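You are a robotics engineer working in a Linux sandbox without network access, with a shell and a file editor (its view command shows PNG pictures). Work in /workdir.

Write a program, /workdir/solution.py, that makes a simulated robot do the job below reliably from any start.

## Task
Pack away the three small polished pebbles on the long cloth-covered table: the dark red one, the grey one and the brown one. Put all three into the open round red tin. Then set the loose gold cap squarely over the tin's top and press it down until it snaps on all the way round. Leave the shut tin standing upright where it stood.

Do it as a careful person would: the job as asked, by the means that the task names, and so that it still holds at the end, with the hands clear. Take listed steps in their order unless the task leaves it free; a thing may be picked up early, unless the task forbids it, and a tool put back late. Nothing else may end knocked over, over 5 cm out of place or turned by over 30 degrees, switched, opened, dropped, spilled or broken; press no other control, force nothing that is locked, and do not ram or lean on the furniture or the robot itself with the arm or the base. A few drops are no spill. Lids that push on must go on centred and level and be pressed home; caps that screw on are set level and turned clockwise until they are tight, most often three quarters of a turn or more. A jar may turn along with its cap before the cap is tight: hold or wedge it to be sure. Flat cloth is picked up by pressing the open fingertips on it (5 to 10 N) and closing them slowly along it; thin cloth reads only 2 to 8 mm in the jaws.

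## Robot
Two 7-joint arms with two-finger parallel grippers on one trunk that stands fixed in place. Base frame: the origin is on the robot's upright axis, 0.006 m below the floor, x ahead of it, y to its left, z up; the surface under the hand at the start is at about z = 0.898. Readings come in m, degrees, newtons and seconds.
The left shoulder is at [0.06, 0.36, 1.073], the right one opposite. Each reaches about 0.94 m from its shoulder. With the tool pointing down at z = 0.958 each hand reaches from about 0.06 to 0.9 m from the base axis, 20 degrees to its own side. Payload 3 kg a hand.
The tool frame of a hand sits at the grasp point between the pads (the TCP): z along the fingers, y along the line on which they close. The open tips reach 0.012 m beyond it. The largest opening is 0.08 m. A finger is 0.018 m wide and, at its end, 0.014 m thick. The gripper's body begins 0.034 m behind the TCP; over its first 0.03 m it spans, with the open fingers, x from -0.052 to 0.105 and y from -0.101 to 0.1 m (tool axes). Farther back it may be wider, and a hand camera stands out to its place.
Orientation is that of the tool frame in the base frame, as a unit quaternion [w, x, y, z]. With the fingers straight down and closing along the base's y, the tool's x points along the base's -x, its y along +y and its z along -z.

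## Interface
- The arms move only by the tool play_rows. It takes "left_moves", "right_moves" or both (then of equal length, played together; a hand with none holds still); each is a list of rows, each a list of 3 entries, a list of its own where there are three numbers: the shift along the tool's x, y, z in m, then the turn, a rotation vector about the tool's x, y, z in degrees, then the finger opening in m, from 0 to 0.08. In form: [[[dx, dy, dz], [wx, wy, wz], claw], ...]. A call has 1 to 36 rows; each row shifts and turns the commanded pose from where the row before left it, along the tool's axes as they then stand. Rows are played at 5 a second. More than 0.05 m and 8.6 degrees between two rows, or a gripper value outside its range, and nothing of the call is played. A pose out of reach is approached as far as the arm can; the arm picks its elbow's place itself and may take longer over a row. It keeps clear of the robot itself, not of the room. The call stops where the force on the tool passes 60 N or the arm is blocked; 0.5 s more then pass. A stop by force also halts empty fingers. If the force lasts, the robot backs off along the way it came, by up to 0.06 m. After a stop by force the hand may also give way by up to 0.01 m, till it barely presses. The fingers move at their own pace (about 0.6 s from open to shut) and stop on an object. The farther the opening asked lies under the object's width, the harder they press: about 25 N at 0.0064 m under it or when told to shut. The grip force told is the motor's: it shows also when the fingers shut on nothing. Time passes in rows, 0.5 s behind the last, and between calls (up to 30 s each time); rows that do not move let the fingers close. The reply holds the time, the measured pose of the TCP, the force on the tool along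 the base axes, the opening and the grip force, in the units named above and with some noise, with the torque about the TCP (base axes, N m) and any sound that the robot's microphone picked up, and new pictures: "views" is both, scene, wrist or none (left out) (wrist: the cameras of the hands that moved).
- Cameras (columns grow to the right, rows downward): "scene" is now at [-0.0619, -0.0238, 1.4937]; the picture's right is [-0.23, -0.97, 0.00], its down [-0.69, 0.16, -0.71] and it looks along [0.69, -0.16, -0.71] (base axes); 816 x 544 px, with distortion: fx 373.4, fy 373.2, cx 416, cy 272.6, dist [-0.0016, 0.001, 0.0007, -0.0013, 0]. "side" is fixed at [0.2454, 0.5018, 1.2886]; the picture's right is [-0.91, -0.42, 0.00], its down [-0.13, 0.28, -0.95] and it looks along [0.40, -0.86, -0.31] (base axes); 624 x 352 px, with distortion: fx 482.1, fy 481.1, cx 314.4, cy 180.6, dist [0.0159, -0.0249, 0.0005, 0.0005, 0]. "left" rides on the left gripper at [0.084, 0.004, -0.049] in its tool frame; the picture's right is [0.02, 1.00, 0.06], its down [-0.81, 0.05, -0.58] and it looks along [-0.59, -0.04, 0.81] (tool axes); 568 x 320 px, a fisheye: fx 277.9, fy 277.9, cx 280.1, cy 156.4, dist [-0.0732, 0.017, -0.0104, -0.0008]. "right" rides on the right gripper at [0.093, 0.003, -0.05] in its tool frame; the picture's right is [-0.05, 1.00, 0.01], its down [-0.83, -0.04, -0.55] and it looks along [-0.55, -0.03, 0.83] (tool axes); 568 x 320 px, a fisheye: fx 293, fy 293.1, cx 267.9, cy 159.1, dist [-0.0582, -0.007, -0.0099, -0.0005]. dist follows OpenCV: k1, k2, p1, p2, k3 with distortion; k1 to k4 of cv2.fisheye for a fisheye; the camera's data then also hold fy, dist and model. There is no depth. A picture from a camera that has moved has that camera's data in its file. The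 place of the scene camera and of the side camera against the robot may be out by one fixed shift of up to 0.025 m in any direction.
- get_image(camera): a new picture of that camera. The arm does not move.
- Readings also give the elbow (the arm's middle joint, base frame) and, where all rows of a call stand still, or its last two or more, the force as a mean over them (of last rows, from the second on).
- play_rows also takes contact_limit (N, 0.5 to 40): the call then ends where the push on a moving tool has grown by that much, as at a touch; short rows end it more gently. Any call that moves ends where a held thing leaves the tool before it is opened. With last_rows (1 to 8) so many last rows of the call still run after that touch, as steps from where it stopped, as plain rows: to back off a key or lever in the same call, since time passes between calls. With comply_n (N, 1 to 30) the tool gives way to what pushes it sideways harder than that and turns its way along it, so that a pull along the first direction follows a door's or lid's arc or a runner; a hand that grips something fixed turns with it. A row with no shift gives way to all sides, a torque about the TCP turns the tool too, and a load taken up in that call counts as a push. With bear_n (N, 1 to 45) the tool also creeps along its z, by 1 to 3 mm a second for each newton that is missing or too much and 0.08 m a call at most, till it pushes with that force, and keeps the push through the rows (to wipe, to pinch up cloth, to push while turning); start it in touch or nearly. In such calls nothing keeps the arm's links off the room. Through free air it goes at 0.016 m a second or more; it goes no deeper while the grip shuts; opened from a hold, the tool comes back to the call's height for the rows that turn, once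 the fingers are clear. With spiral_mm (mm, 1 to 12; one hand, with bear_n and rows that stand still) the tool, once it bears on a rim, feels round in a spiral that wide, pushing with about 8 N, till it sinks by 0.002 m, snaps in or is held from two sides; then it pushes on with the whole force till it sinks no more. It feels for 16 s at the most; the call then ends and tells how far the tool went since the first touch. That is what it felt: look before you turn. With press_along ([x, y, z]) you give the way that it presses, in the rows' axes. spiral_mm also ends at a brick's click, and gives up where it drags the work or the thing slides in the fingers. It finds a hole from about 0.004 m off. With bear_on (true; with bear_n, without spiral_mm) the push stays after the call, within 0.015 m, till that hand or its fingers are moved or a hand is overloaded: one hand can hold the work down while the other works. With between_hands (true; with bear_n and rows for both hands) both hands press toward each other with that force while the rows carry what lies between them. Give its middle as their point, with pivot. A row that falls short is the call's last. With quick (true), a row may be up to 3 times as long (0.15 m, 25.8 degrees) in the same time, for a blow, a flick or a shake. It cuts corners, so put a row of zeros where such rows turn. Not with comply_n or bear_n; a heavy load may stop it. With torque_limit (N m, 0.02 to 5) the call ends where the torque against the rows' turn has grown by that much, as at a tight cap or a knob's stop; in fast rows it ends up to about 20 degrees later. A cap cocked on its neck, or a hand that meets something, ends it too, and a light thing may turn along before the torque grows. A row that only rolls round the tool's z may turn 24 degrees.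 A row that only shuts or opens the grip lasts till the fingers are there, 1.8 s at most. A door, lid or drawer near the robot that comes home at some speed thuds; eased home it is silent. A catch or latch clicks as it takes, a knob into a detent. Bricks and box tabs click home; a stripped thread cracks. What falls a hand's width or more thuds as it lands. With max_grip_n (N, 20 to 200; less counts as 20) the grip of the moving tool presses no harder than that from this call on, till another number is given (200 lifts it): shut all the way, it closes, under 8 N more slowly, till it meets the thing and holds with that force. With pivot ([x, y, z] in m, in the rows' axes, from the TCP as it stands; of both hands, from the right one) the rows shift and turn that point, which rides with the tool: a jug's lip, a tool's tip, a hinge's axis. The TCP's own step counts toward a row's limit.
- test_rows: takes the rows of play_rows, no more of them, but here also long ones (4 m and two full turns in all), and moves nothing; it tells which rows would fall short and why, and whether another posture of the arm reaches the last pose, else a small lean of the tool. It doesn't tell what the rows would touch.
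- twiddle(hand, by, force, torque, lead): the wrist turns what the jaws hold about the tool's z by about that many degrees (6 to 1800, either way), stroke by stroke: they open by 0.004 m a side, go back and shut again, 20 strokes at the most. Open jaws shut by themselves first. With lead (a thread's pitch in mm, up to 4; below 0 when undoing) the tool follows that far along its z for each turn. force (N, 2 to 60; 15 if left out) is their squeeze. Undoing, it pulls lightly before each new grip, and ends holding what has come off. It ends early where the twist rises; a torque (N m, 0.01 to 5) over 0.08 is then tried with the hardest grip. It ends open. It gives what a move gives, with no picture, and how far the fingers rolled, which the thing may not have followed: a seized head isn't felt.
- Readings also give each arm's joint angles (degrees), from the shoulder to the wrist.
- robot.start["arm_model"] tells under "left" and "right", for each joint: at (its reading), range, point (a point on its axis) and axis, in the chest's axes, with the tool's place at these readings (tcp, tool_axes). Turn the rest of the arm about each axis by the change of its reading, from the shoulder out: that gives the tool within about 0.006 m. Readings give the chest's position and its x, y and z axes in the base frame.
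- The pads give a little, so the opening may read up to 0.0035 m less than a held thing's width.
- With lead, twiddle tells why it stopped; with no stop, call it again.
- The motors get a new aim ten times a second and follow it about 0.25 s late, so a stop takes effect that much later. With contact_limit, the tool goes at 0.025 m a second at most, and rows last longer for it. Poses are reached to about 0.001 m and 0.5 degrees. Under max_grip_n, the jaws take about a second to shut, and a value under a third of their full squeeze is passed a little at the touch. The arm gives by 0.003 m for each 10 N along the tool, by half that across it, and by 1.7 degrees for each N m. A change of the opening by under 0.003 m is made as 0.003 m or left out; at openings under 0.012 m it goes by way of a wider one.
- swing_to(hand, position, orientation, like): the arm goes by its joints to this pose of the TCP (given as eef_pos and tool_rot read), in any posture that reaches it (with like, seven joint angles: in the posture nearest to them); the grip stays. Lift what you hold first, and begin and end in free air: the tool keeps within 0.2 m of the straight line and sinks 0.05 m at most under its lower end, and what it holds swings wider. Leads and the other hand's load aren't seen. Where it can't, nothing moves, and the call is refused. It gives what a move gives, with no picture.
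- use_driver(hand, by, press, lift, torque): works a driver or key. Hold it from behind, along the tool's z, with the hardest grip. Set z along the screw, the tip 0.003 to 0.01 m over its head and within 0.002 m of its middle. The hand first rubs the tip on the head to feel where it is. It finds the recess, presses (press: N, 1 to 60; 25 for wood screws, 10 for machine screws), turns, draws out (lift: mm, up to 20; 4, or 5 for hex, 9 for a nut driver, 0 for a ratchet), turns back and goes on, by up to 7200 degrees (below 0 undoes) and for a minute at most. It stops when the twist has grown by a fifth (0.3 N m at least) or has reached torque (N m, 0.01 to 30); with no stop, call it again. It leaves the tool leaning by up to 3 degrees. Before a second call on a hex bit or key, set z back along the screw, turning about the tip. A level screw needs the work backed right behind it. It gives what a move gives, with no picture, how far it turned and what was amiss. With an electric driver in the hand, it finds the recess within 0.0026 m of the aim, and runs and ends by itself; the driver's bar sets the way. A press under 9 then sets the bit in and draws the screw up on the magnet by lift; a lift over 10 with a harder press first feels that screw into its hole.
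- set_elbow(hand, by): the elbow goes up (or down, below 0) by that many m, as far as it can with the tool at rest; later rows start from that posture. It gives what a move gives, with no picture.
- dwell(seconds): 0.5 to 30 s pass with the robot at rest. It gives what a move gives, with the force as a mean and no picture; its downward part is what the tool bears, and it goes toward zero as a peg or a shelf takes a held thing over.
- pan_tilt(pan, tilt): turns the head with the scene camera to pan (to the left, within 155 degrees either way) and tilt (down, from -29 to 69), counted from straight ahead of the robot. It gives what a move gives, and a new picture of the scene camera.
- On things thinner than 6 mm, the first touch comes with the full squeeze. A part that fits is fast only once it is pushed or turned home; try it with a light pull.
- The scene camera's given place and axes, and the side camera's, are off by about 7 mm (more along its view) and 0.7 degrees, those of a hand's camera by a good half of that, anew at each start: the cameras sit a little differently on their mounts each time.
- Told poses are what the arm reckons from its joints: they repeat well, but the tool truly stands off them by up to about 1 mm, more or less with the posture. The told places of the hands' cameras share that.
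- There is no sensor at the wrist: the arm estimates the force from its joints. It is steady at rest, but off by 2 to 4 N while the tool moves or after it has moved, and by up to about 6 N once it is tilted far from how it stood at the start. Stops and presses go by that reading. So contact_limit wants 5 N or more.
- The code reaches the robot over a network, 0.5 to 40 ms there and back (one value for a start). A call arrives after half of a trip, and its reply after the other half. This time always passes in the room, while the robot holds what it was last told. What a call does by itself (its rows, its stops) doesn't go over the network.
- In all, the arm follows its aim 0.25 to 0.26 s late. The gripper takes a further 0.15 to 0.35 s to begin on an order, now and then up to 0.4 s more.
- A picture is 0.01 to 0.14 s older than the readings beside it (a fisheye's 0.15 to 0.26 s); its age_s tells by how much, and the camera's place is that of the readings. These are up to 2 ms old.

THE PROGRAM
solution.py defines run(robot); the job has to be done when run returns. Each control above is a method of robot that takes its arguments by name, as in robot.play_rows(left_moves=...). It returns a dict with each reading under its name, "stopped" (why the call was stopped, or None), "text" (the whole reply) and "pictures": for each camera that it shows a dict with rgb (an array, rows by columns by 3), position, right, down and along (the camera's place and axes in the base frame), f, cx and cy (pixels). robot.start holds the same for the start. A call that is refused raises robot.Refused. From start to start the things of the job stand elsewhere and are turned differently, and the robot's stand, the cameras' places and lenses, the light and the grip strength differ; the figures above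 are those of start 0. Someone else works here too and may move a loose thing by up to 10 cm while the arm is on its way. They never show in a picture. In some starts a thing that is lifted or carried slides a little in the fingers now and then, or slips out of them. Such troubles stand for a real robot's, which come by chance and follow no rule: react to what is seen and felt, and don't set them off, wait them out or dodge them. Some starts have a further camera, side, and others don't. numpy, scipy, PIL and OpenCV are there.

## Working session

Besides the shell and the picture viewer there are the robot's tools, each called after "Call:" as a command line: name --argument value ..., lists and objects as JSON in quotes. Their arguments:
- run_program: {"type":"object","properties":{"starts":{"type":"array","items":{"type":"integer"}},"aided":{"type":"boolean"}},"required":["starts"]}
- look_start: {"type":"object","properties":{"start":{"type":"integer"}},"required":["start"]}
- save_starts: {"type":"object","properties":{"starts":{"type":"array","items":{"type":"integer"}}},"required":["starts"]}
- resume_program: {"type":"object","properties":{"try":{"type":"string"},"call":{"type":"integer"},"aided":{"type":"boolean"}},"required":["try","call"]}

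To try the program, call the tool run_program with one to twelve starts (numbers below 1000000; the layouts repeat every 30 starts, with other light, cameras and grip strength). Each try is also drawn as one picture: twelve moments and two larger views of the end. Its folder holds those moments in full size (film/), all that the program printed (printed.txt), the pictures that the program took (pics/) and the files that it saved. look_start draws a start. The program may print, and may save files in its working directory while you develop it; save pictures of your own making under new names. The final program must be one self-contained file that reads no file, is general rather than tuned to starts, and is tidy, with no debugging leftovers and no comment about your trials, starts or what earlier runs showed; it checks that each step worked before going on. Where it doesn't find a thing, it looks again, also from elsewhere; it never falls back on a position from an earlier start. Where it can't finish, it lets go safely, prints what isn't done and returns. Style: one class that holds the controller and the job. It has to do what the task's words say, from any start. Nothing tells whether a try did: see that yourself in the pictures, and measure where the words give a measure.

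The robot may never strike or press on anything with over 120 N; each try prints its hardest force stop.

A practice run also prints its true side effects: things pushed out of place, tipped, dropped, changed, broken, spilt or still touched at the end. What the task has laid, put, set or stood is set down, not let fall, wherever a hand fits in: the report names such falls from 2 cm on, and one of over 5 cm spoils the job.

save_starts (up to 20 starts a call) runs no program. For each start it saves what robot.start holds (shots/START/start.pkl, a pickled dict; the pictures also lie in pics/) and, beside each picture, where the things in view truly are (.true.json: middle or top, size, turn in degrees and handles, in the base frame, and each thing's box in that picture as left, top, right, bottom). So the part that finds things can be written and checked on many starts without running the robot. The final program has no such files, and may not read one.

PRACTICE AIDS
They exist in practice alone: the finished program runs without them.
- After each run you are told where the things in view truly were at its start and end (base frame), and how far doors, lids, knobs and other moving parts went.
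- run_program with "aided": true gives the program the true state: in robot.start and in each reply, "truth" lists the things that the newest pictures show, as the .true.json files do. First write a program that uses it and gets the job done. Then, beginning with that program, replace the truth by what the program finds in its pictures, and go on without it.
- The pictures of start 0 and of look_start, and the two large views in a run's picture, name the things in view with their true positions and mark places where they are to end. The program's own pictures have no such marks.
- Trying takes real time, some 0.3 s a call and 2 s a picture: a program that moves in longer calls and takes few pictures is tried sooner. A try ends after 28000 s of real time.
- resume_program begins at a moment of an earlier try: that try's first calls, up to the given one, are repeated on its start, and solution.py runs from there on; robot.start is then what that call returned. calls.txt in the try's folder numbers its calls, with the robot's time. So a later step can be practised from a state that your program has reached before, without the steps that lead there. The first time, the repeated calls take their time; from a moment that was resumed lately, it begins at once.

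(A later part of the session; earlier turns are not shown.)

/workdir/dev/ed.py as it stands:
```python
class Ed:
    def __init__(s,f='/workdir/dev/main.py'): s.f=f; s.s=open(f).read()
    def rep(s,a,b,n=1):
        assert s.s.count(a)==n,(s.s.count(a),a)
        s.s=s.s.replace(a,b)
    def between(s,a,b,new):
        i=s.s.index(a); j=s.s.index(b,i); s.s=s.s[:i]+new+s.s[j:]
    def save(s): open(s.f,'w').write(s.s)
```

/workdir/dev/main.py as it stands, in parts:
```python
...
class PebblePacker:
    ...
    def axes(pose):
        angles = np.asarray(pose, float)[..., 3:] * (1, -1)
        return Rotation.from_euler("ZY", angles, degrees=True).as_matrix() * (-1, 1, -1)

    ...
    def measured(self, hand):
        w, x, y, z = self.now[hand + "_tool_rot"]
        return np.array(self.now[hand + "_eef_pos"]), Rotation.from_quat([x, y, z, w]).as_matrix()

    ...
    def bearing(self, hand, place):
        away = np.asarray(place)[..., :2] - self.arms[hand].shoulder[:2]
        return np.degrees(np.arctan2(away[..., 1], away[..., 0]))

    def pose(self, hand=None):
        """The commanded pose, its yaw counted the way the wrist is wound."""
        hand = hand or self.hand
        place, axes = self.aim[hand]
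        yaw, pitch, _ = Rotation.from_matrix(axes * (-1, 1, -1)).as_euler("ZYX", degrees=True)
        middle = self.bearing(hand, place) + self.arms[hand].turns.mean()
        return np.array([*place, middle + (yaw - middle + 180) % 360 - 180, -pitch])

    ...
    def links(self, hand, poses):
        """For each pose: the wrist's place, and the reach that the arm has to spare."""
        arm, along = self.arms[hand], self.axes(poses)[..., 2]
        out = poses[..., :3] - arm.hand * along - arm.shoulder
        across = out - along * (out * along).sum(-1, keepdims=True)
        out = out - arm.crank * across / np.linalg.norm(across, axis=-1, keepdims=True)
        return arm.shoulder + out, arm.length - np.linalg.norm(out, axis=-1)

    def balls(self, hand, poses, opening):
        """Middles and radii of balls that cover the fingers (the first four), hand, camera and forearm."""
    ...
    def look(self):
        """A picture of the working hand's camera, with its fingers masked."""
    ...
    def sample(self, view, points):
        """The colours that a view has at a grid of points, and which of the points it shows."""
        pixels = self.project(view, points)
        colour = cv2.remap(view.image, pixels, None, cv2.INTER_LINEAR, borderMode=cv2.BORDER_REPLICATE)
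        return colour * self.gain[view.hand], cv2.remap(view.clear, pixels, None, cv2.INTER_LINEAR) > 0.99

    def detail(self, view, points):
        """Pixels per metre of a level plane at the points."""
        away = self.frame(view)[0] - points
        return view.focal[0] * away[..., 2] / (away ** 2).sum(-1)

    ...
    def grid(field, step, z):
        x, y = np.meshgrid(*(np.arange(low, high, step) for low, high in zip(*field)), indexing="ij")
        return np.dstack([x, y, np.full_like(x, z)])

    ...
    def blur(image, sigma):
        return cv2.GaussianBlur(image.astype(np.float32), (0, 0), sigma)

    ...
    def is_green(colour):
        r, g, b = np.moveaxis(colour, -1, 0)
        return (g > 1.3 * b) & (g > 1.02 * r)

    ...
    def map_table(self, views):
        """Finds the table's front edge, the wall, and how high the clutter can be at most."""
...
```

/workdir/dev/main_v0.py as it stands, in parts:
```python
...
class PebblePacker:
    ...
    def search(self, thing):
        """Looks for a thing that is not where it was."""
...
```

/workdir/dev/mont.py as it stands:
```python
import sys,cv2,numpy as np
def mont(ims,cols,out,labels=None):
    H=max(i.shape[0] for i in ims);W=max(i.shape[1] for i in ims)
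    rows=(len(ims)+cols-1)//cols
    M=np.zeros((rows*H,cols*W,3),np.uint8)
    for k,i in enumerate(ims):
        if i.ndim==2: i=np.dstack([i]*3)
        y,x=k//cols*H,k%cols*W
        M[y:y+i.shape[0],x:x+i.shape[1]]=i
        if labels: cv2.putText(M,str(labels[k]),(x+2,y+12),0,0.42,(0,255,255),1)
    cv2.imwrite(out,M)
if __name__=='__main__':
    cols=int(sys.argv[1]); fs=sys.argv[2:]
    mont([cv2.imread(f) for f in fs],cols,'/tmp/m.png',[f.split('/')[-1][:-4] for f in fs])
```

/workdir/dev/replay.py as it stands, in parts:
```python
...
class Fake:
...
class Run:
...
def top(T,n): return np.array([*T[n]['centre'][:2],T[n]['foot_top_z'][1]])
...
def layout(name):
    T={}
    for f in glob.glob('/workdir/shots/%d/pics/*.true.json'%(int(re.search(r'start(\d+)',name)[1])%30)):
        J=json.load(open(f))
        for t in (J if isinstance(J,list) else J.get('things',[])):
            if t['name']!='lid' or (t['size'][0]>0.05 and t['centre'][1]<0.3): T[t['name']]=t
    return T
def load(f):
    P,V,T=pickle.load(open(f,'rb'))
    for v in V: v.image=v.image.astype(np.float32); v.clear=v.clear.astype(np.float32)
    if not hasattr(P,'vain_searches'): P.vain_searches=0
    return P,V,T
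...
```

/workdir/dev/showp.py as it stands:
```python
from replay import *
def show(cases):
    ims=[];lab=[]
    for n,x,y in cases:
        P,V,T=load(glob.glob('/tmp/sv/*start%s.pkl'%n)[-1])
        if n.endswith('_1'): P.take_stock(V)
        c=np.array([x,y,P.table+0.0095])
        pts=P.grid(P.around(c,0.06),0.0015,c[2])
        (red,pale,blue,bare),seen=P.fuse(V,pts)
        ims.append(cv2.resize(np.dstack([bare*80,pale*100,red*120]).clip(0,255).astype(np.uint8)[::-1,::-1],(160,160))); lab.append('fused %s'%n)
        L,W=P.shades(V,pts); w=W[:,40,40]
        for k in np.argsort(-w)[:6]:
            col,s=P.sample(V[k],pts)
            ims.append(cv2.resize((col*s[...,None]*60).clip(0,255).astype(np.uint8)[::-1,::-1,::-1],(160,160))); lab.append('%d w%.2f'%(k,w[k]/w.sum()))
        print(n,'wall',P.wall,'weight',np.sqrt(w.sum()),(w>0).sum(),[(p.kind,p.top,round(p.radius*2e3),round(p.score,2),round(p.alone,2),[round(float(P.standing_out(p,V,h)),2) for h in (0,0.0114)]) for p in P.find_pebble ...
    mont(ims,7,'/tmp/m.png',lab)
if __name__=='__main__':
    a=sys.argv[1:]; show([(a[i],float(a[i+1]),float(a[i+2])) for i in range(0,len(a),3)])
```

View /tmp/m.png

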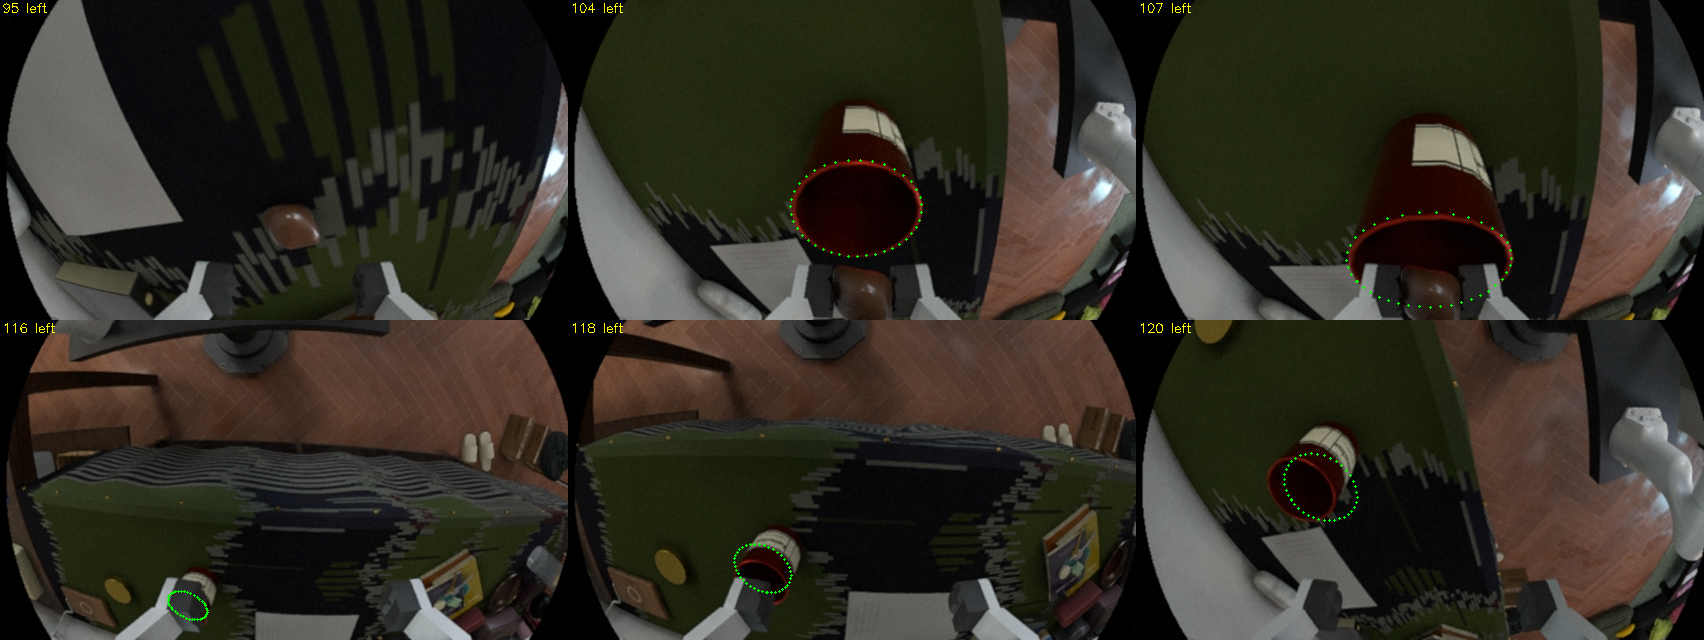

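```bash
cd /workdir
./py - <<'E'
from replay import *
W=[]
for f in sorted(glob.glob('/tmp/sv/*_1.pkl')):
    P,V,T=load(f); W.append([*P.wall,*P.front,P.table]); 
print(np.array(W).round(3))
X=[]
for s in range(20):
    T=layout('start%d'%s)
    L=T.get('letter')
    print(s,' '.join('%s(%.2f %.2f)'%(n[:3],*T[n]['centre'][:2]) for n in ('tea tin','lid','garnet pebble','jasper pebble','quartz pebble','letter') if n in T))
E
```

```text
[[ 1.    0.01  0.88 -1.    0.08 -0.48  0.9 ]
 [ 1.    0.    0.98 -1.    0.04 -0.53  1.02]
 [ 1.    0.05  0.94 -1.   -0.03 -0.49  0.99]
 [ 0.99  0.12  0.89 -0.99 -0.1  -0.49  0.89]
 [ 0.98  0.17  0.96 -1.   -0.02 -0.52  0.98]
 [ 1.    0.09  0.95 -1.   -0.06 -0.53  0.92]
 [ 1.   -0.05  0.91 -1.    0.07 -0.45  1.  ]
 [ 0.99  0.12  0.94 -0.99 -0.1  -0.54  0.87]
 [ 1.   -0.04  0.92 -1.    0.06 -0.53  0.87]
 [ 1.    0.08  0.88 -1.   -0.04 -0.48  0.89]
 [ 0.99  0.14  0.91 -1.    0.07 -0.52  0.9 ]
 [ 0.99  0.15  0.9  -0.99 -0.12 -0.46  0.98]
 [ 0.96  0.28  0.87 -1.   -0.08 -0.45  0.97]
 [ 1.   -0.03  0.99 -1.    0.04 -0.53  1.02]
 [ 1.   -0.06  0.96 -1.    0.08 -0.51  1.01]
 [ 0.97  0.26  0.87 -0.99  0.11 -0.49  0.97]
 [ 0.91  0.42  0.89 -1.   -0.02 -0.54  0.9 ]
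 [ 0.96  0.28  0.88 -0.99 -0.1  -0.49  0.89]]
0 tea(0.60 -0.32) lid(0.66 -0.24) gar(0.62 -0.07) jas(0.66 0.03) qua(0.55 -0.22) let(0.77 0.15)
1 tea(0.69 0.01) lid(0.68 -0.27) gar(0.61 -0.13) jas(0.53 0.18) qua(0.45 -0.25)
2 tea(0.53 -0.01) lid(0.73 -0.19) gar(0.54 0.07) jas(0.76 0.10) qua(0.54 0.16)
3 tea(0.58 0.11) lid(0.75 -0.14) gar(0.62 -0.18) jas(0.63 0.19) qua(0.67 0.22) let(0.79 0.27)
4 tea(0.68 0.17) lid(0.70 -0.05) gar(0.64 -0.20) jas(0.59 0.39) qua(0.53 0.36) let(0.73 0.35)
5 tea(0.65 -0.03) lid(0.71 -0.15) gar(0.66 -0.25) jas(0.69 0.28) qua(0.57 0.04) let(0.81 0.23)
6 tea(0.59 -0.16) gar(0.64 0.07) jas(0.84 0.08) qua(0.68 0.21)
7 tea(0.60 -0.12) lid(0.75 -0.09) gar(0.83 0.11) jas(0.68 0.30) qua(0.86 0.08)
8 tea(0.51 0.11) lid(0.70 -0.09) gar(0.62 -0.08) jas(0.74 0.07) qua(0.58 0.05) let(0.74 0.29)
9 tea(0.62 -0.23) lid(0.72 -0.23) gar(0.82 -0.14) jas(0.67 0.14) qua(0.57 -0.03)
10 tea(0.55 -0.18) lid(0.71 -0.10) gar(0.62 -0.10) jas(0.63 0.13) qua(0.49 0.30) let(0.72 0.33)
11 tea(0.58 -0.23) gar(0.60 -0.13) jas(0.46 -0.03) qua(0.75 0.05)
12 tea(0.67 0.07) lid(0.75 -0.16) gar(0.58 -0.22) jas(0.73 0.40) qua(0.76 0.24)
13 tea(0.77 -0.02) gar(0.67 -0.38) jas(0.68 -0.02) qua(0.63 -0.11)
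14 tea(0.51 -0.05) lid(0.68 -0.22) gar(0.78 -0.17) jas(0.57 0.17) qua(0.59 -0.20) let(0.77 0.22)
15 tea(0.55 -0.32) gar(0.81 -0.23) jas(0.53 -0.12) qua(0.72 -0.20)
16 tea(0.60 -0.18) gar(0.70 -0.20) jas(0.83 0.14) qua(0.85 0.00)
17 tea(0.55 0.25) lid(0.74 -0.09) gar(0.59 -0.12) jas(0.47 0.30) qua(0.80 0.20) let(0.75 0.35)
18 tea(0.55 0.02) lid(0.66 -0.26) gar(0.55 -0.14) jas(0.75 -0.04) qua(0.75 -0.17)
19 tea(0.80 -0.08) lid(0.72 -0.11) gar(0.64 0.00) jas(0.63 0.33) qua(0.81 0.07) let(0.74 0.29)
```

```bash
cd /workdir && ./py - <<'E'
from ed import Ed
e=Ed()
e.between('''        points = self.grid(self.FIELD, 0.004, self.table)
        colours, seen''','''        self.relief = np.full(''','''        step = 0.004
        points = self.grid(self.FIELD, step, self.table)
        colours, seen = (np.array(a) for a in zip(*(self.sample(v, points) for v in views)))
        bare = (self.is_bare(np.array([self.blur(c, 0.7) for c in colours])) & seen).sum(0)
        cloth = points[(bare >= 2) & (bare > 0.8 * seen.sum(0))][:, :2]
        marks, options = np.arange(0.2, 1.25, step), []
        for angle in np.radians(np.arange(-20, 20.1, 0.25)):
            normal = np.array([np.cos(angle), np.sin(angle)])
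            counts = np.histogram(cloth @ normal, np.append(marks, 2) - step / 2)[0]
            rise = np.gradient(self.blur(counts[:, None], 2)[:, 0])
            front, wall = rise.argmax(), rise.argmin()
            options.append((rise[front] - rise[wall], np.append(-normal, -marks[front]), np.append(normal, marks[wall])))
        _, self.front, self.wall = max(options, key=lambda option: option[0])
''')
e.rep('''    @staticmethod
    def is_cloth(colour):''','''    def is_bare(self, colour):
        return self.is_green(colour) & (colour[..., 1] < 1.8) | (colour.max(-1) < 0.7)

    @staticmethod
    def is_cloth(colour):''')
e.save()
E
cat > dev/t9.py <<'E'
from replay import *
ims=[];lab=[]
for f in sorted(glob.glob('/tmp/sv/*_1.pkl'))[int(sys.argv[1]):]:
    P,V,T=load(f); P.map_table(V)
    pts=P.grid(P.FIELD,0.004,P.table)
    C,S=(np.array(a) for a in zip(*(P.sample(v,pts) for v in V)))
    W=S*np.array([P.detail(v,pts)**2 for v in V]); im=((C*W[...,None]).sum(0)/(W.sum(0)[...,None]+1)*60).clip(0,255).astype(np.uint8)[...,::-1].copy()
    for e in (P.front,P.wall): im[np.abs(pts[...,:2]@e[:2]-e[2])<0.002]=(0,0,255)
    ims.append(im[::-1,::-1].copy()); lab.append(f[17:-6])
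    sw=[t for n,t in T.items() if 'wall switch' in n]
    print(f[12:-6],'angle %.1f front %.3f wall %.3f depth %.3f'%(np.degrees(np.arcsin(P.wall[1])),-P.front[2],P.wall[2],P.wall[2]+P.front[2]),[(round(t.get('turn_deg',t.get('turn',0)),1),round(np.array(t['centre'][:2])@P.wall[:2]-P.wall[2],3)) for t in sw[:1]])
mont(ims,4,'/tmp/m.png',lab)
E
./py dev/t9.py 0; ./py -c "
from replay import *
print(layout('start0')['letter'])"
```

```text
start0 angle -5.2 front 0.488 wall 0.888 depth 0.400 [(0, np.float64(-0.004))]
start12 angle -2.2 front 0.532 wall 0.984 depth 0.452 []
start2 angle 1.7 front 0.492 wall 0.940 depth 0.448 [(0, np.float64(0.004))]
start4 angle 6.0 front 0.488 wall 0.888 depth 0.400 [(0, np.float64(0.006))]
start6 angle 1.0 front 0.524 wall 0.964 depth 0.440 []
start7 angle 3.0 front 0.536 wall 0.948 depth 0.412 []
start31 angle -4.0 front 0.452 wall 0.904 depth 0.452 []
start33 angle 5.5 front 0.540 wall 0.936 depth 0.396 [(0, np.float64(0.006))]
start35 angle -4.2 front 0.532 wall 0.916 depth 0.384 [(0, np.float64(0.001))]
start38 angle 2.2 front 0.484 wall 0.880 depth 0.396 [(0, np.float64(-0.001))]
start39 angle -4.0 front 0.520 wall 0.924 depth 0.404 []
start40 angle 6.8 front 0.456 wall 0.896 depth 0.440 [(0, np.float64(0.005))]
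start41 angle 4.5 front 0.448 wall 0.888 depth 0.440 []
start42 angle -2.5 front 0.532 wall 0.984 depth 0.452 []
start43 angle -4.8 front 0.512 wall 0.960 depth 0.448 []
start45 angle -6.8 front 0.496 wall 0.928 depth 0.432 []
start46 angle 0.5 front 0.544 wall 0.948 depth 0.404 []
start49 angle 5.5 front 0.496 wall 0.892 depth 0.396 [(0, np.float64(0.002))]
{'name': 'letter', 'centre': [0.769, 0.151, 0.898], 'corners': [[0.721, 0.257, 0.898], [0.699, 0.059, 0.898], [0.816, 0.045, 0.898], [0.839, 0.243, 0.898]], 'top_z': 0.9, 'own_corners': [[0.699, 0.059, 0.898], [0.816, 0.045, 0.898], [0.839, 0.243, 0.898], [0.721, 0.257, 0.898]], 'lies_open': 1.0, 'box': [308, 131, 426, 202]}
```

View /tmp/m.png

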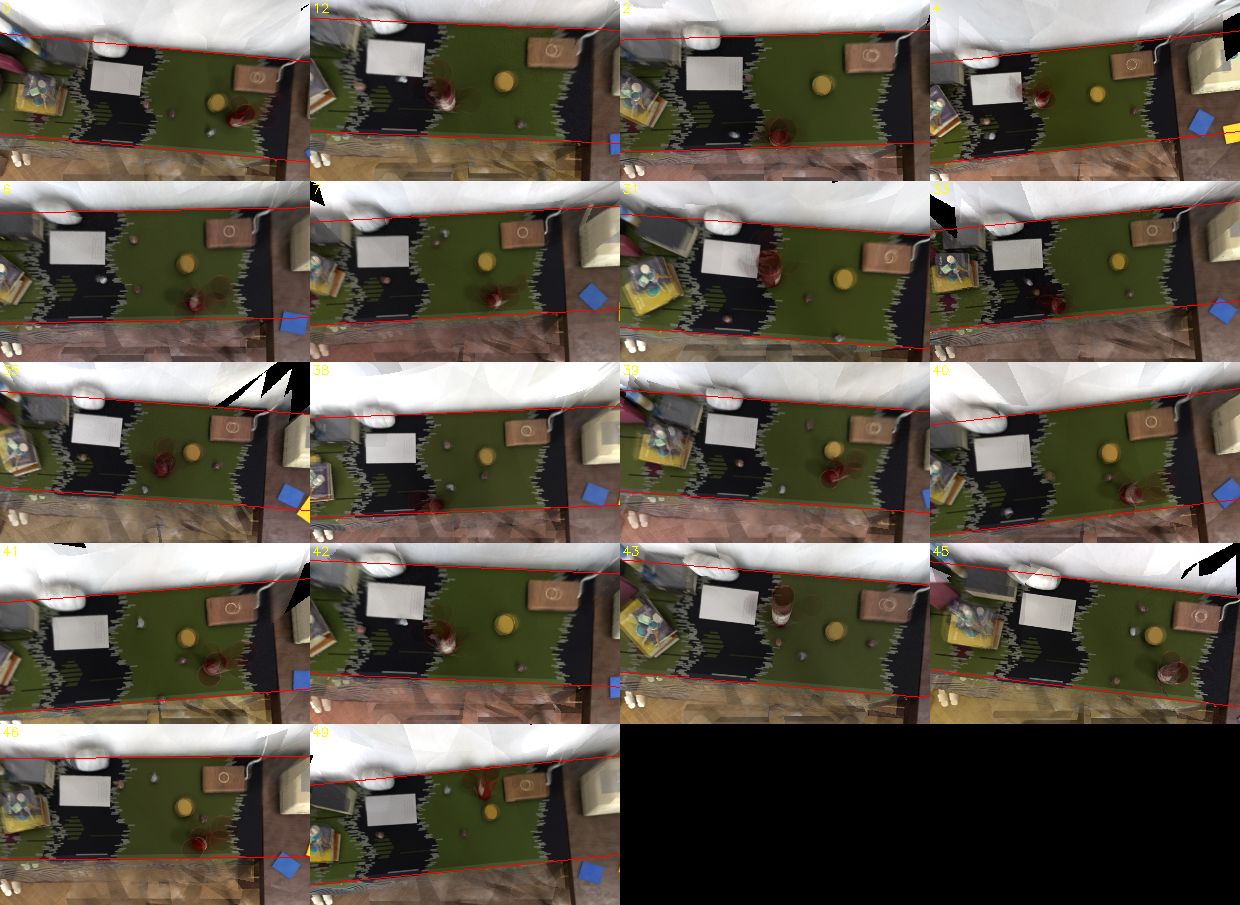

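```bash
cd /workdir && cat > dev/t10.py <<'E'
from replay import *
import itertools
P,V,T=load('/tmp/sv/011_start42_1.pkl'); r=Run('011_start42')
P.robot=Fake()
pics={h:next((k,l[2]) for k,l in enumerate(r.log) if l[0]=='get_image' and l[1]['camera']==h) for h in P.SIDES}
def synth(h,pose):
    k,rep=pics[h]; P.now=r.log[k-1][2]; P.hand=h; P.robot.r=rep; v=P.look(); pl,ax=P.measured(h)
    A=P.axes(pose); v.place=pose[:3]+A@(ax.T@(v.place-pl)); v.axes=A@ax.T@v.axes; return v
pts=P.grid(np.array([[0.44,-0.46],[0.93,0.5]]),0.01,P.table+0.01)
def maps(c):
    out=[]
    for h,s in P.SIDES.items():
        x,y,z,yaw,pitch=c; pose=np.array([x,s*y,P.table+z,s*yaw,pitch],float)
        m,rad=P.balls(h,pose[None],0.08)
        lo,hi=P.arms[h].turns+P.bearing(h,pose)
        if (m[0,:,0]+rad).max()>0.77 or P.links(h,pose)[1]<0.01 or not lo+15<pose[3]<hi-15: return None
        v=synth(h,pose); seen=P.sample(v,pts)[1]; seen=cv2.erode(seen.astype(np.uint8),np.ones((3,3)))>0
        d=v.place-pts; out.append((seen*P.detail(v,pts)**2,d[...,:2]/d[...,2:]))
    return out
ang=np.radians(np.arange(0,360,45)); U=np.c_[np.cos(ang),np.sin(ang)]
def prep(M):
    w=np.array([m[0] for m in M]); t=np.array([m[1] for m in M])
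    occ=[]
    for u in U:
        c=0.06*u; s=np.clip((t@c)/((t**2).sum(-1)+1e-9),0,0.08)
        occ.append((w*(np.linalg.norm(c-s[...,None]*t,axis=-1)>0.045)).sum(0))
    return np.array([w.sum(0),(w*np.linalg.norm(t,axis=-1)).sum(0),*occ])
def cost(S,verbose=False):
    tan=(S[1]+2e4)/(S[0]+1e4); res=500/np.sqrt(S[0]+1e4); hid=np.exp(-S[2:]/300**2).mean()
    if verbose: print('tan mean %.2f max %.2f; res mean %.2f max %.2f; hidden %.3f'%(tan.mean(),tan.max(),res.mean(),res.max(),hid))
    return (tan**4).mean()+(res**4).mean()*3+3*hid
old=[(0.46,0.24,0.3,0,-12),(0.6,0.18,0.25,0,-15),(0.6,0.08,0.22,70,0),(0.56,0.02,0.17,0,-10),(0.62,0.16,0.22,-110,0)]
C={}
for c in old+list(itertools.product((0.46,0.52,0.58,0.64,0.7),(0.02,0.1,0.18,0.26,0.34),(0.18,0.22,0.26,0.3),(-160,-110,-70,0,70),(0,-15,-30))):
    if c[1]>0.2 and c[2]<0.22: continue
    M=maps(c)
    if M: C[c]=prep(M).astype(np.float32)
    elif c in old: print('old bad',c)
print(len(C)); cur=[c for c in old if c in C]; print(cost(sum(C[c] for c in cur),True))
for n in range(2):
    S=sum(C[c] for c in cur); b=sorted(C,key=lambda c:cost(S+C[c]))[:4]; cur.append(b[0]); print(b,cost(S+C[b[0]],True))
cur=cur[:6]
for it in range(3):
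    for i in range(1,6):
        S=sum(C[c] for j,c in enumerate(cur) if j!=i); cur[i]=min(C,key=lambda c:cost(S+C[c]))
    print(cur,cost(sum(C[c] for c in cur),True))
E
time ./py dev/t10.py
```

```text
969
tan mean 1.06 max 2.53; res mean 0.64 max 2.63; hidden 0.136
7.247678
tan mean 0.81 max 1.42; res mean 0.47 max 1.13; hidden 0.042
[(0.64, 0.34, 0.26, -110, -30), (0.64, 0.34, 0.3, -110, -30), (0.64, 0.34, 0.22, -110, -30), (0.58, 0.34, 0.3, -110, -30)] 1.0931343
tan mean 0.73 max 1.31; res mean 0.41 max 1.03; hidden 0.029
[(0.64, 0.26, 0.3, -160, -30), (0.64, 0.34, 0.3, -160, -30), (0.64, 0.26, 0.3, -110, -30), (0.64, 0.18, 0.3, -160, -30)] 0.6884983
tan mean 0.55 max 0.96; res mean 0.42 max 0.82; hidden 0.021
[(0.46, 0.24, 0.3, 0, -12), (0.64, 0.26, 0.3, -160, -30), (0.64, 0.02, 0.3, -160, -30), (0.64, 0.34, 0.3, -110, -30), (0.64, 0.1, 0.3, -110, -30), (0.64, 0.34, 0.3, -110, -30)] 0.30162242
tan mean 0.55 max 0.96; res mean 0.42 max 0.82; hidden 0.021
[(0.46, 0.24, 0.3, 0, -12), (0.64, 0.26, 0.3, -160, -30), (0.64, 0.02, 0.3, -160, -30), (0.64, 0.34, 0.3, -110, -30), (0.64, 0.1, 0.3, -110, -30), (0.64, 0.34, 0.3, -110, -30)] 0.30162242
tan mean 0.55 max 0.96; res mean 0.42 max 0.82; hidden 0.021
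[(0.46, 0.24, 0.3, 0, -12), (0.64, 0.26, 0.3, -160, -30), (0.64, 0.02, 0.3, -160, -30), (0.64, 0.34, 0.3, -110, -30), (0.64, 0.1, 0.3, -110, -30), (0.64, 0.34, 0.3, -110, -30)] 0.30162242
real	0m10.163s
user	0m8.512s
sys	0m1.808s
```

```bash
cd /workdir && ls runs/011_start45/film | head -20; ./py - <<'E'
from replay import *
ims=[cv2.imread('shots/%d/pics/000_scene.png'%s) for s in (15,4,9,17)]
mont(ims,2,'/tmp/m.png',['15','4','9','17'])
E
```

```text
00_0s.png
01_17s.png
02_43s.png
03_66s.png
04_94s.png
05_114s.png
06_146s.png
07_172s.png
08_215s.png
09_256s.png
10_319s.png
11_359s.png
```

View /tmp/m.png

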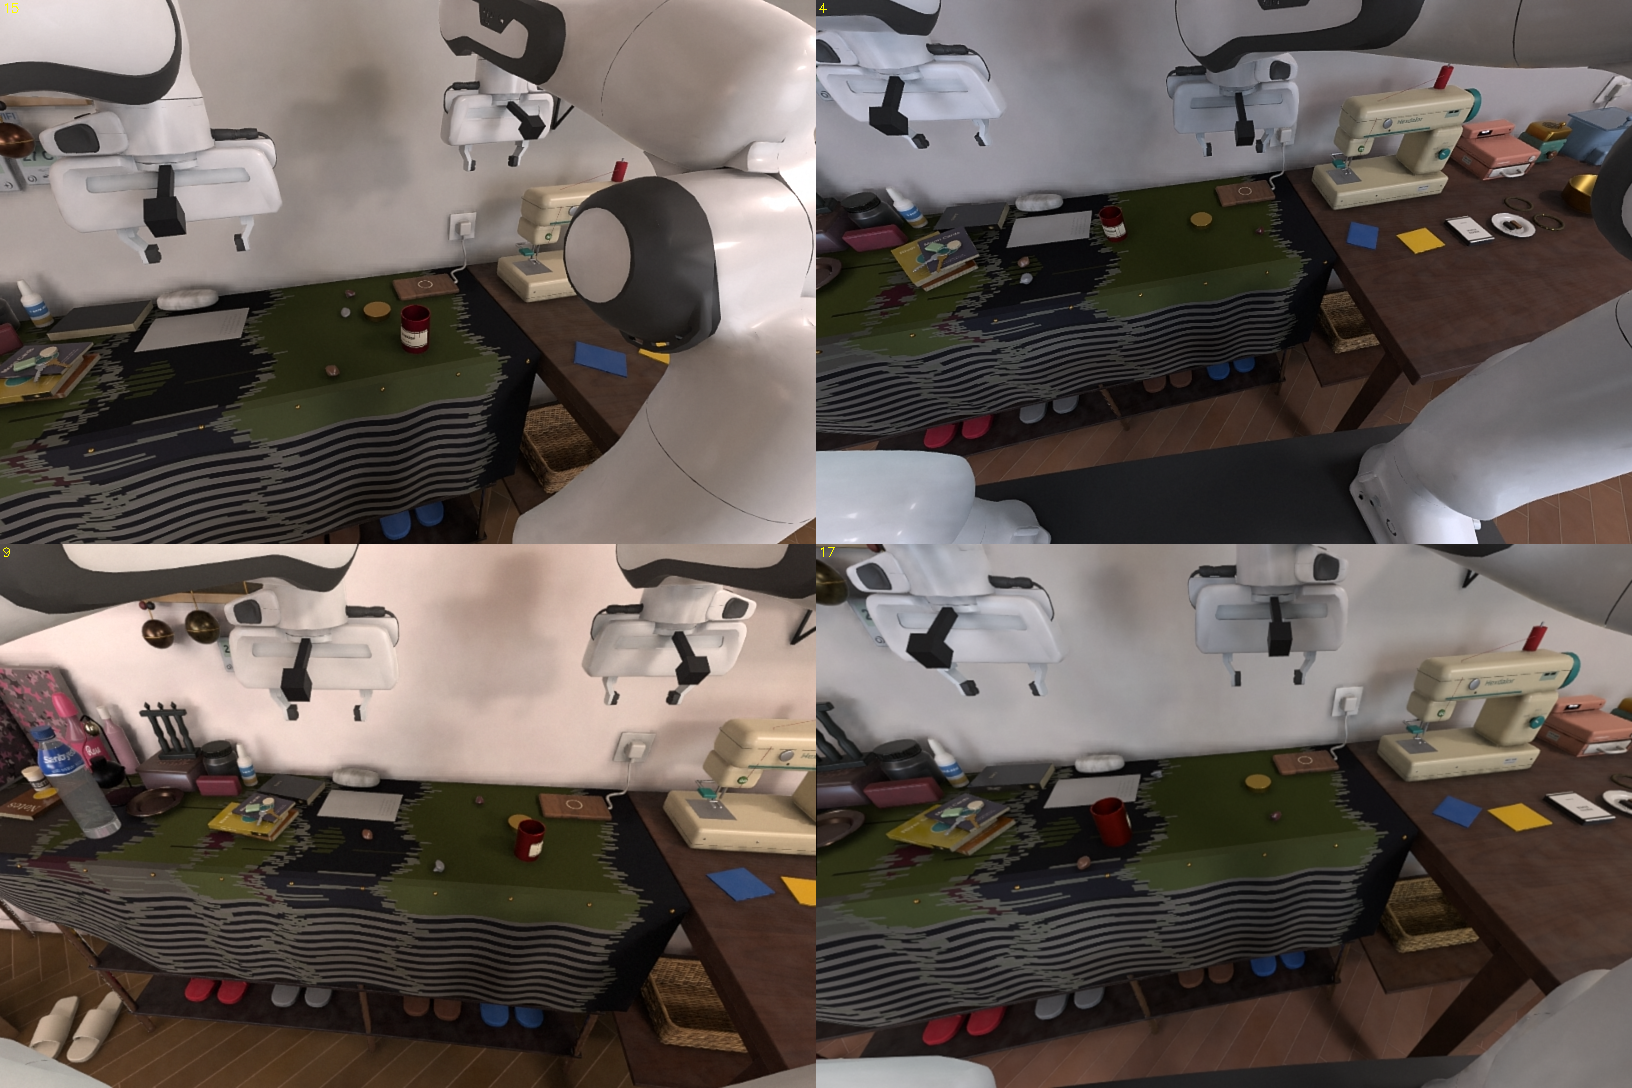

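View /workdir/runs/011_start45/film.png

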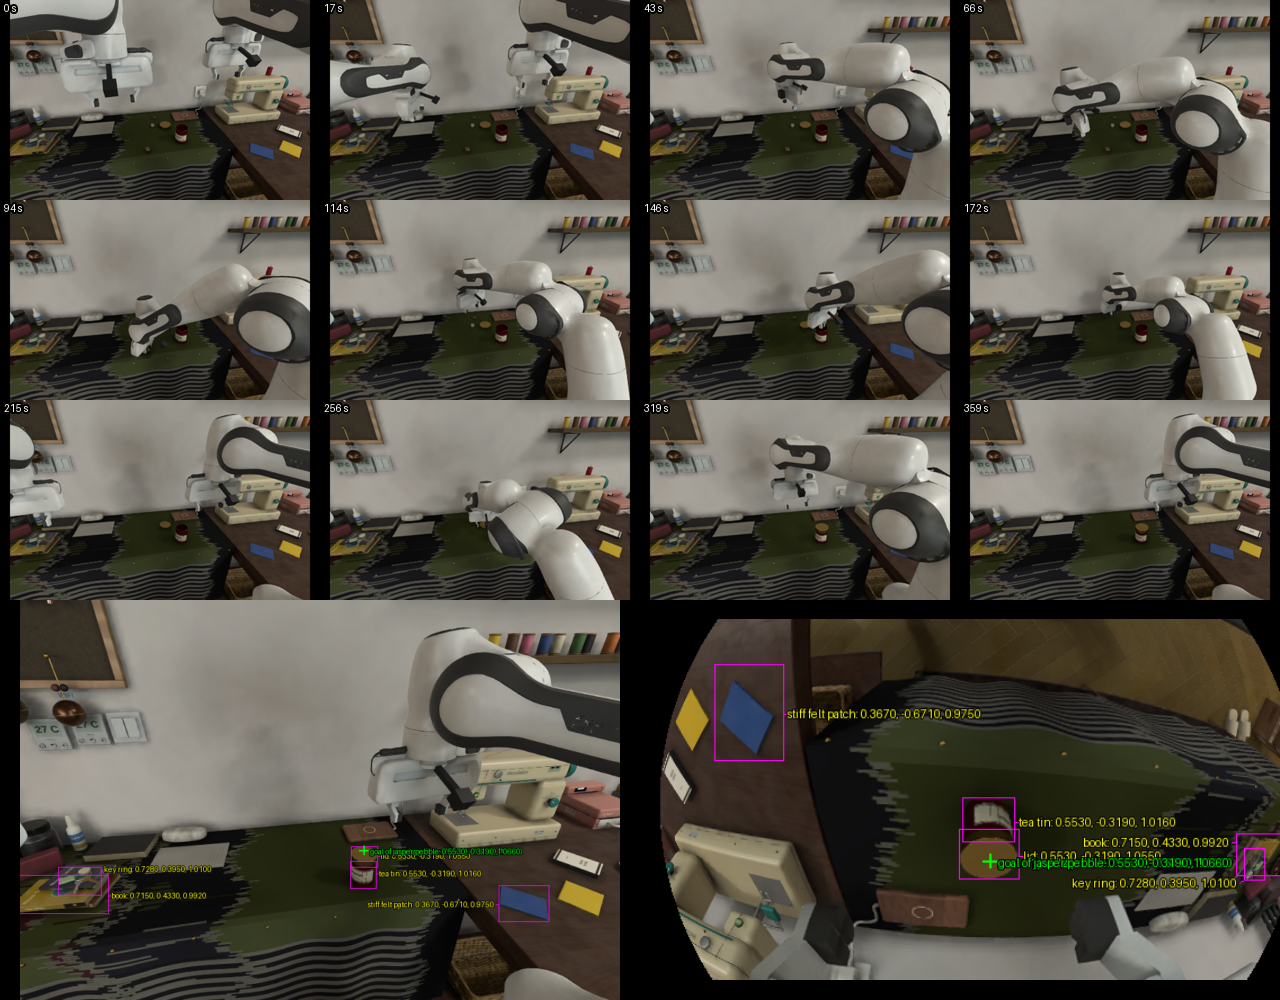

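```bash
cd /workdir && ./py - <<'E'
from replay import *
for s,f,px in ((15,'011_start45',(17,140)),(9,'011_start39',(201,83)),(0,'008_start0',(108,45))):
    P,V,T=load('/tmp/sv/%s_1.pkl'%f); P.map_table(V)
    c=pickle.load(open('shots/%d/start.pkl'%s,'rb'))['pictures']['scene']
    ray=np.array(c['along'])+np.array(c['right'])*(px[0]-c['cx'])/c['f']+np.array(c['down'])*(px[1]-c['cy'])/c['f']
    n=P.wall[:2]; t=np.array([-n[1],n[0]]); eye=np.array(c['position'])
    print(s,'table %.3f depth %.3f'%(P.table,P.wall[2]+P.front[2]),'cap along %.3f'%(P.cap.top[:2]@t),[(k[:22],round(np.array(v['centre'][:2])@t,3)) for k,v in T.items() if 'switch' in k or 'start button' in k or 'letter' in k or 'needle' in k or 'bell' in k or 'chime' in k])
    for d in (0,0.05,0.1,0.15,0.2,0.3):
        k=(P.wall[2]-d-eye[:2]@n)/(ray[:2]@n); p=eye+k*ray; print('  ',d,p.round(3),'along %.3f'%(p[:2]@t),'above %.3f'%(p[2]-P.table))
names=set()
for s in range(20): names|=set(layout('start%d'%s))
print(names)
E
```

```text
Traceback (most recent call last):
  File "<stdin>", line 7, in <module>
AttributeError: 'NoneType' object has no attribute 'top'
```

```bash
cd /workdir && ./py - <<'E'
from replay import *
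for s,f,px in ((15,'011_start45',(17,140)),(9,'011_start39',(201,83)),(0,'008_start0',(108,45))):
    P,V,T=load('/tmp/sv/%s_1.pkl'%f); P.map_table(V)
    c=pickle.load(open('shots/%d/start.pkl'%s,'rb'))['pictures']['scene']
    ray=np.array(c['along'])+np.array(c['right'])*(px[0]-c['cx'])/c['f']+np.array(c['down'])*(px[1]-c['cy'])/c['f']
    n=P.wall[:2]; t=np.array([-n[1],n[0]]); eye=np.array(c['position'])
    print(s,'table %.3f depth %.3f'%(P.table,P.wall[2]+P.front[2]),[(k[:22],float(round(np.array(v['centre'][:2])@t,3))) for k,v in T.items() if 'switch' in k or 'start button' in k or 'letter' in k or 'bell' in k or 'chime' in k])
    for d in (0,0.05,0.1,0.15,0.2,0.3):
        k=(P.wall[2]-d-eye[:2]@n)/(ray[:2]@n); p=eye+k*ray; print('  ',d,p.round(3),'along %.3f'%(p[:2]@t),'above %.3f'%(p[2]-P.table))
names=set()
for s in range(20): names|=set(layout('start%d'%s))
print(names)
E
```

```text
15 table 0.973 depth 0.432 [('sewing machine start b', -0.643)]
   0 [0.98 0.4  1.41] along 0.515 above 0.437
   0.05 [0.93 0.38 1.42] along 0.486 above 0.443
   0.1 [0.88 0.36 1.42] along 0.457 above 0.449
   0.15 [0.82 0.33 1.43] along 0.428 above 0.455
   0.2 [0.77 0.31 1.43] along 0.399 above 0.460
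   0.3 [0.66 0.27 1.45] along 0.341 above 0.472
9 table 0.900 depth 0.404 [('sewing machine start b', -0.599)]
   0 [0.96 0.55 1.3 ] along 0.615 above 0.405
   0.05 [0.91 0.52 1.31] along 0.583 above 0.415
   0.1 [0.86 0.49 1.32] along 0.552 above 0.426
   0.15 [0.81 0.47 1.34] along 0.520 above 0.436
   0.2 [0.76 0.44 1.35] along 0.489 above 0.447
   0.3 [0.65 0.38 1.37] along 0.425 above 0.468
0 table 0.898 depth 0.400 [('sewing machine start b', -0.598), ('letter', 0.221), ('wall switch craft lamp', 0.332), ('wall switch living lam', 0.362)]
   0 [0.93 0.39 1.28] along 0.475 above 0.386
   0.05 [0.88 0.37 1.29] along 0.448 above 0.397
   0.1 [0.82 0.35 1.31] along 0.421 above 0.408
   0.15 [0.77 0.33 1.32] along 0.395 above 0.419
   0.2 [0.72 0.3  1.33] along 0.368 above 0.430
   0.3 [0.61 0.26 1.35] along 0.315 above 0.452
{'stiff felt patch', 'floor heating thermostat plus button', 'letter', 'sewing machine start button', 'charging pad plug', 'floor heating thermostat power button', 'sewing machine needle bar', 'lid', 'charging pad', 'wall switch craft lamp rocker', 'air conditioning thermostat plus button', 'wall switch living lamp rocker', 'floor heating thermostat minus button', 'key ring', 'large round bell', 'tea tin', 'book', 'jasper pebble', 'wrapped bundle', 'air conditioning thermostat minus button', 'garnet pebble', 'sewing machine presser foot lever', 'quartz pebble', 'copper round bell'}
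```

```bash
cd /workdir && ./py - <<'E'
from replay import *
fs={int(re.search(r'start(\d+)',f)[1])%30:f for f in sorted(glob.glob('/tmp/sv/*_1.pkl'))}
for s in range(20):
    T=layout('start%d'%s)
    for k,v in T.items():
        if 'bell' in k:
            d=''
            if s in fs:
                P,V,_=load(fs[s]); P.map_table(V); d=(P.wall[2]-np.array(v['centre'][:2])@P.wall[:2], v['centre'][2]-P.table)
            print(s,k,v['centre'],v.get('size'),v.get('foot_top_z'),d)
E
```

```text
2 copper round bell [0.891, 0.492, 1.43] None None (np.float64(0.03439062206525667), np.float64(0.43717954694095107))
3 copper round bell [0.866, 0.494, 1.259] None None (np.float64(0.026639090469033122), np.float64(0.385103204519188))
4 large round bell [0.791, 0.705, 1.288] None None (np.float64(0.02764061416000063), np.float64(0.39850037452553067))
5 copper round bell [0.918, 0.438, 1.249] None None (np.float64(0.03298384878425753), np.float64(0.3779073064632721))
8 copper round bell [0.825, 0.52, 1.279] None None (np.float64(0.03522094090668848), np.float64(0.3867986011132506))
19 copper round bell [0.813, 0.52, 1.274] None None (np.float64(0.032903099416967674), np.float64(0.3846033837652567))
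```

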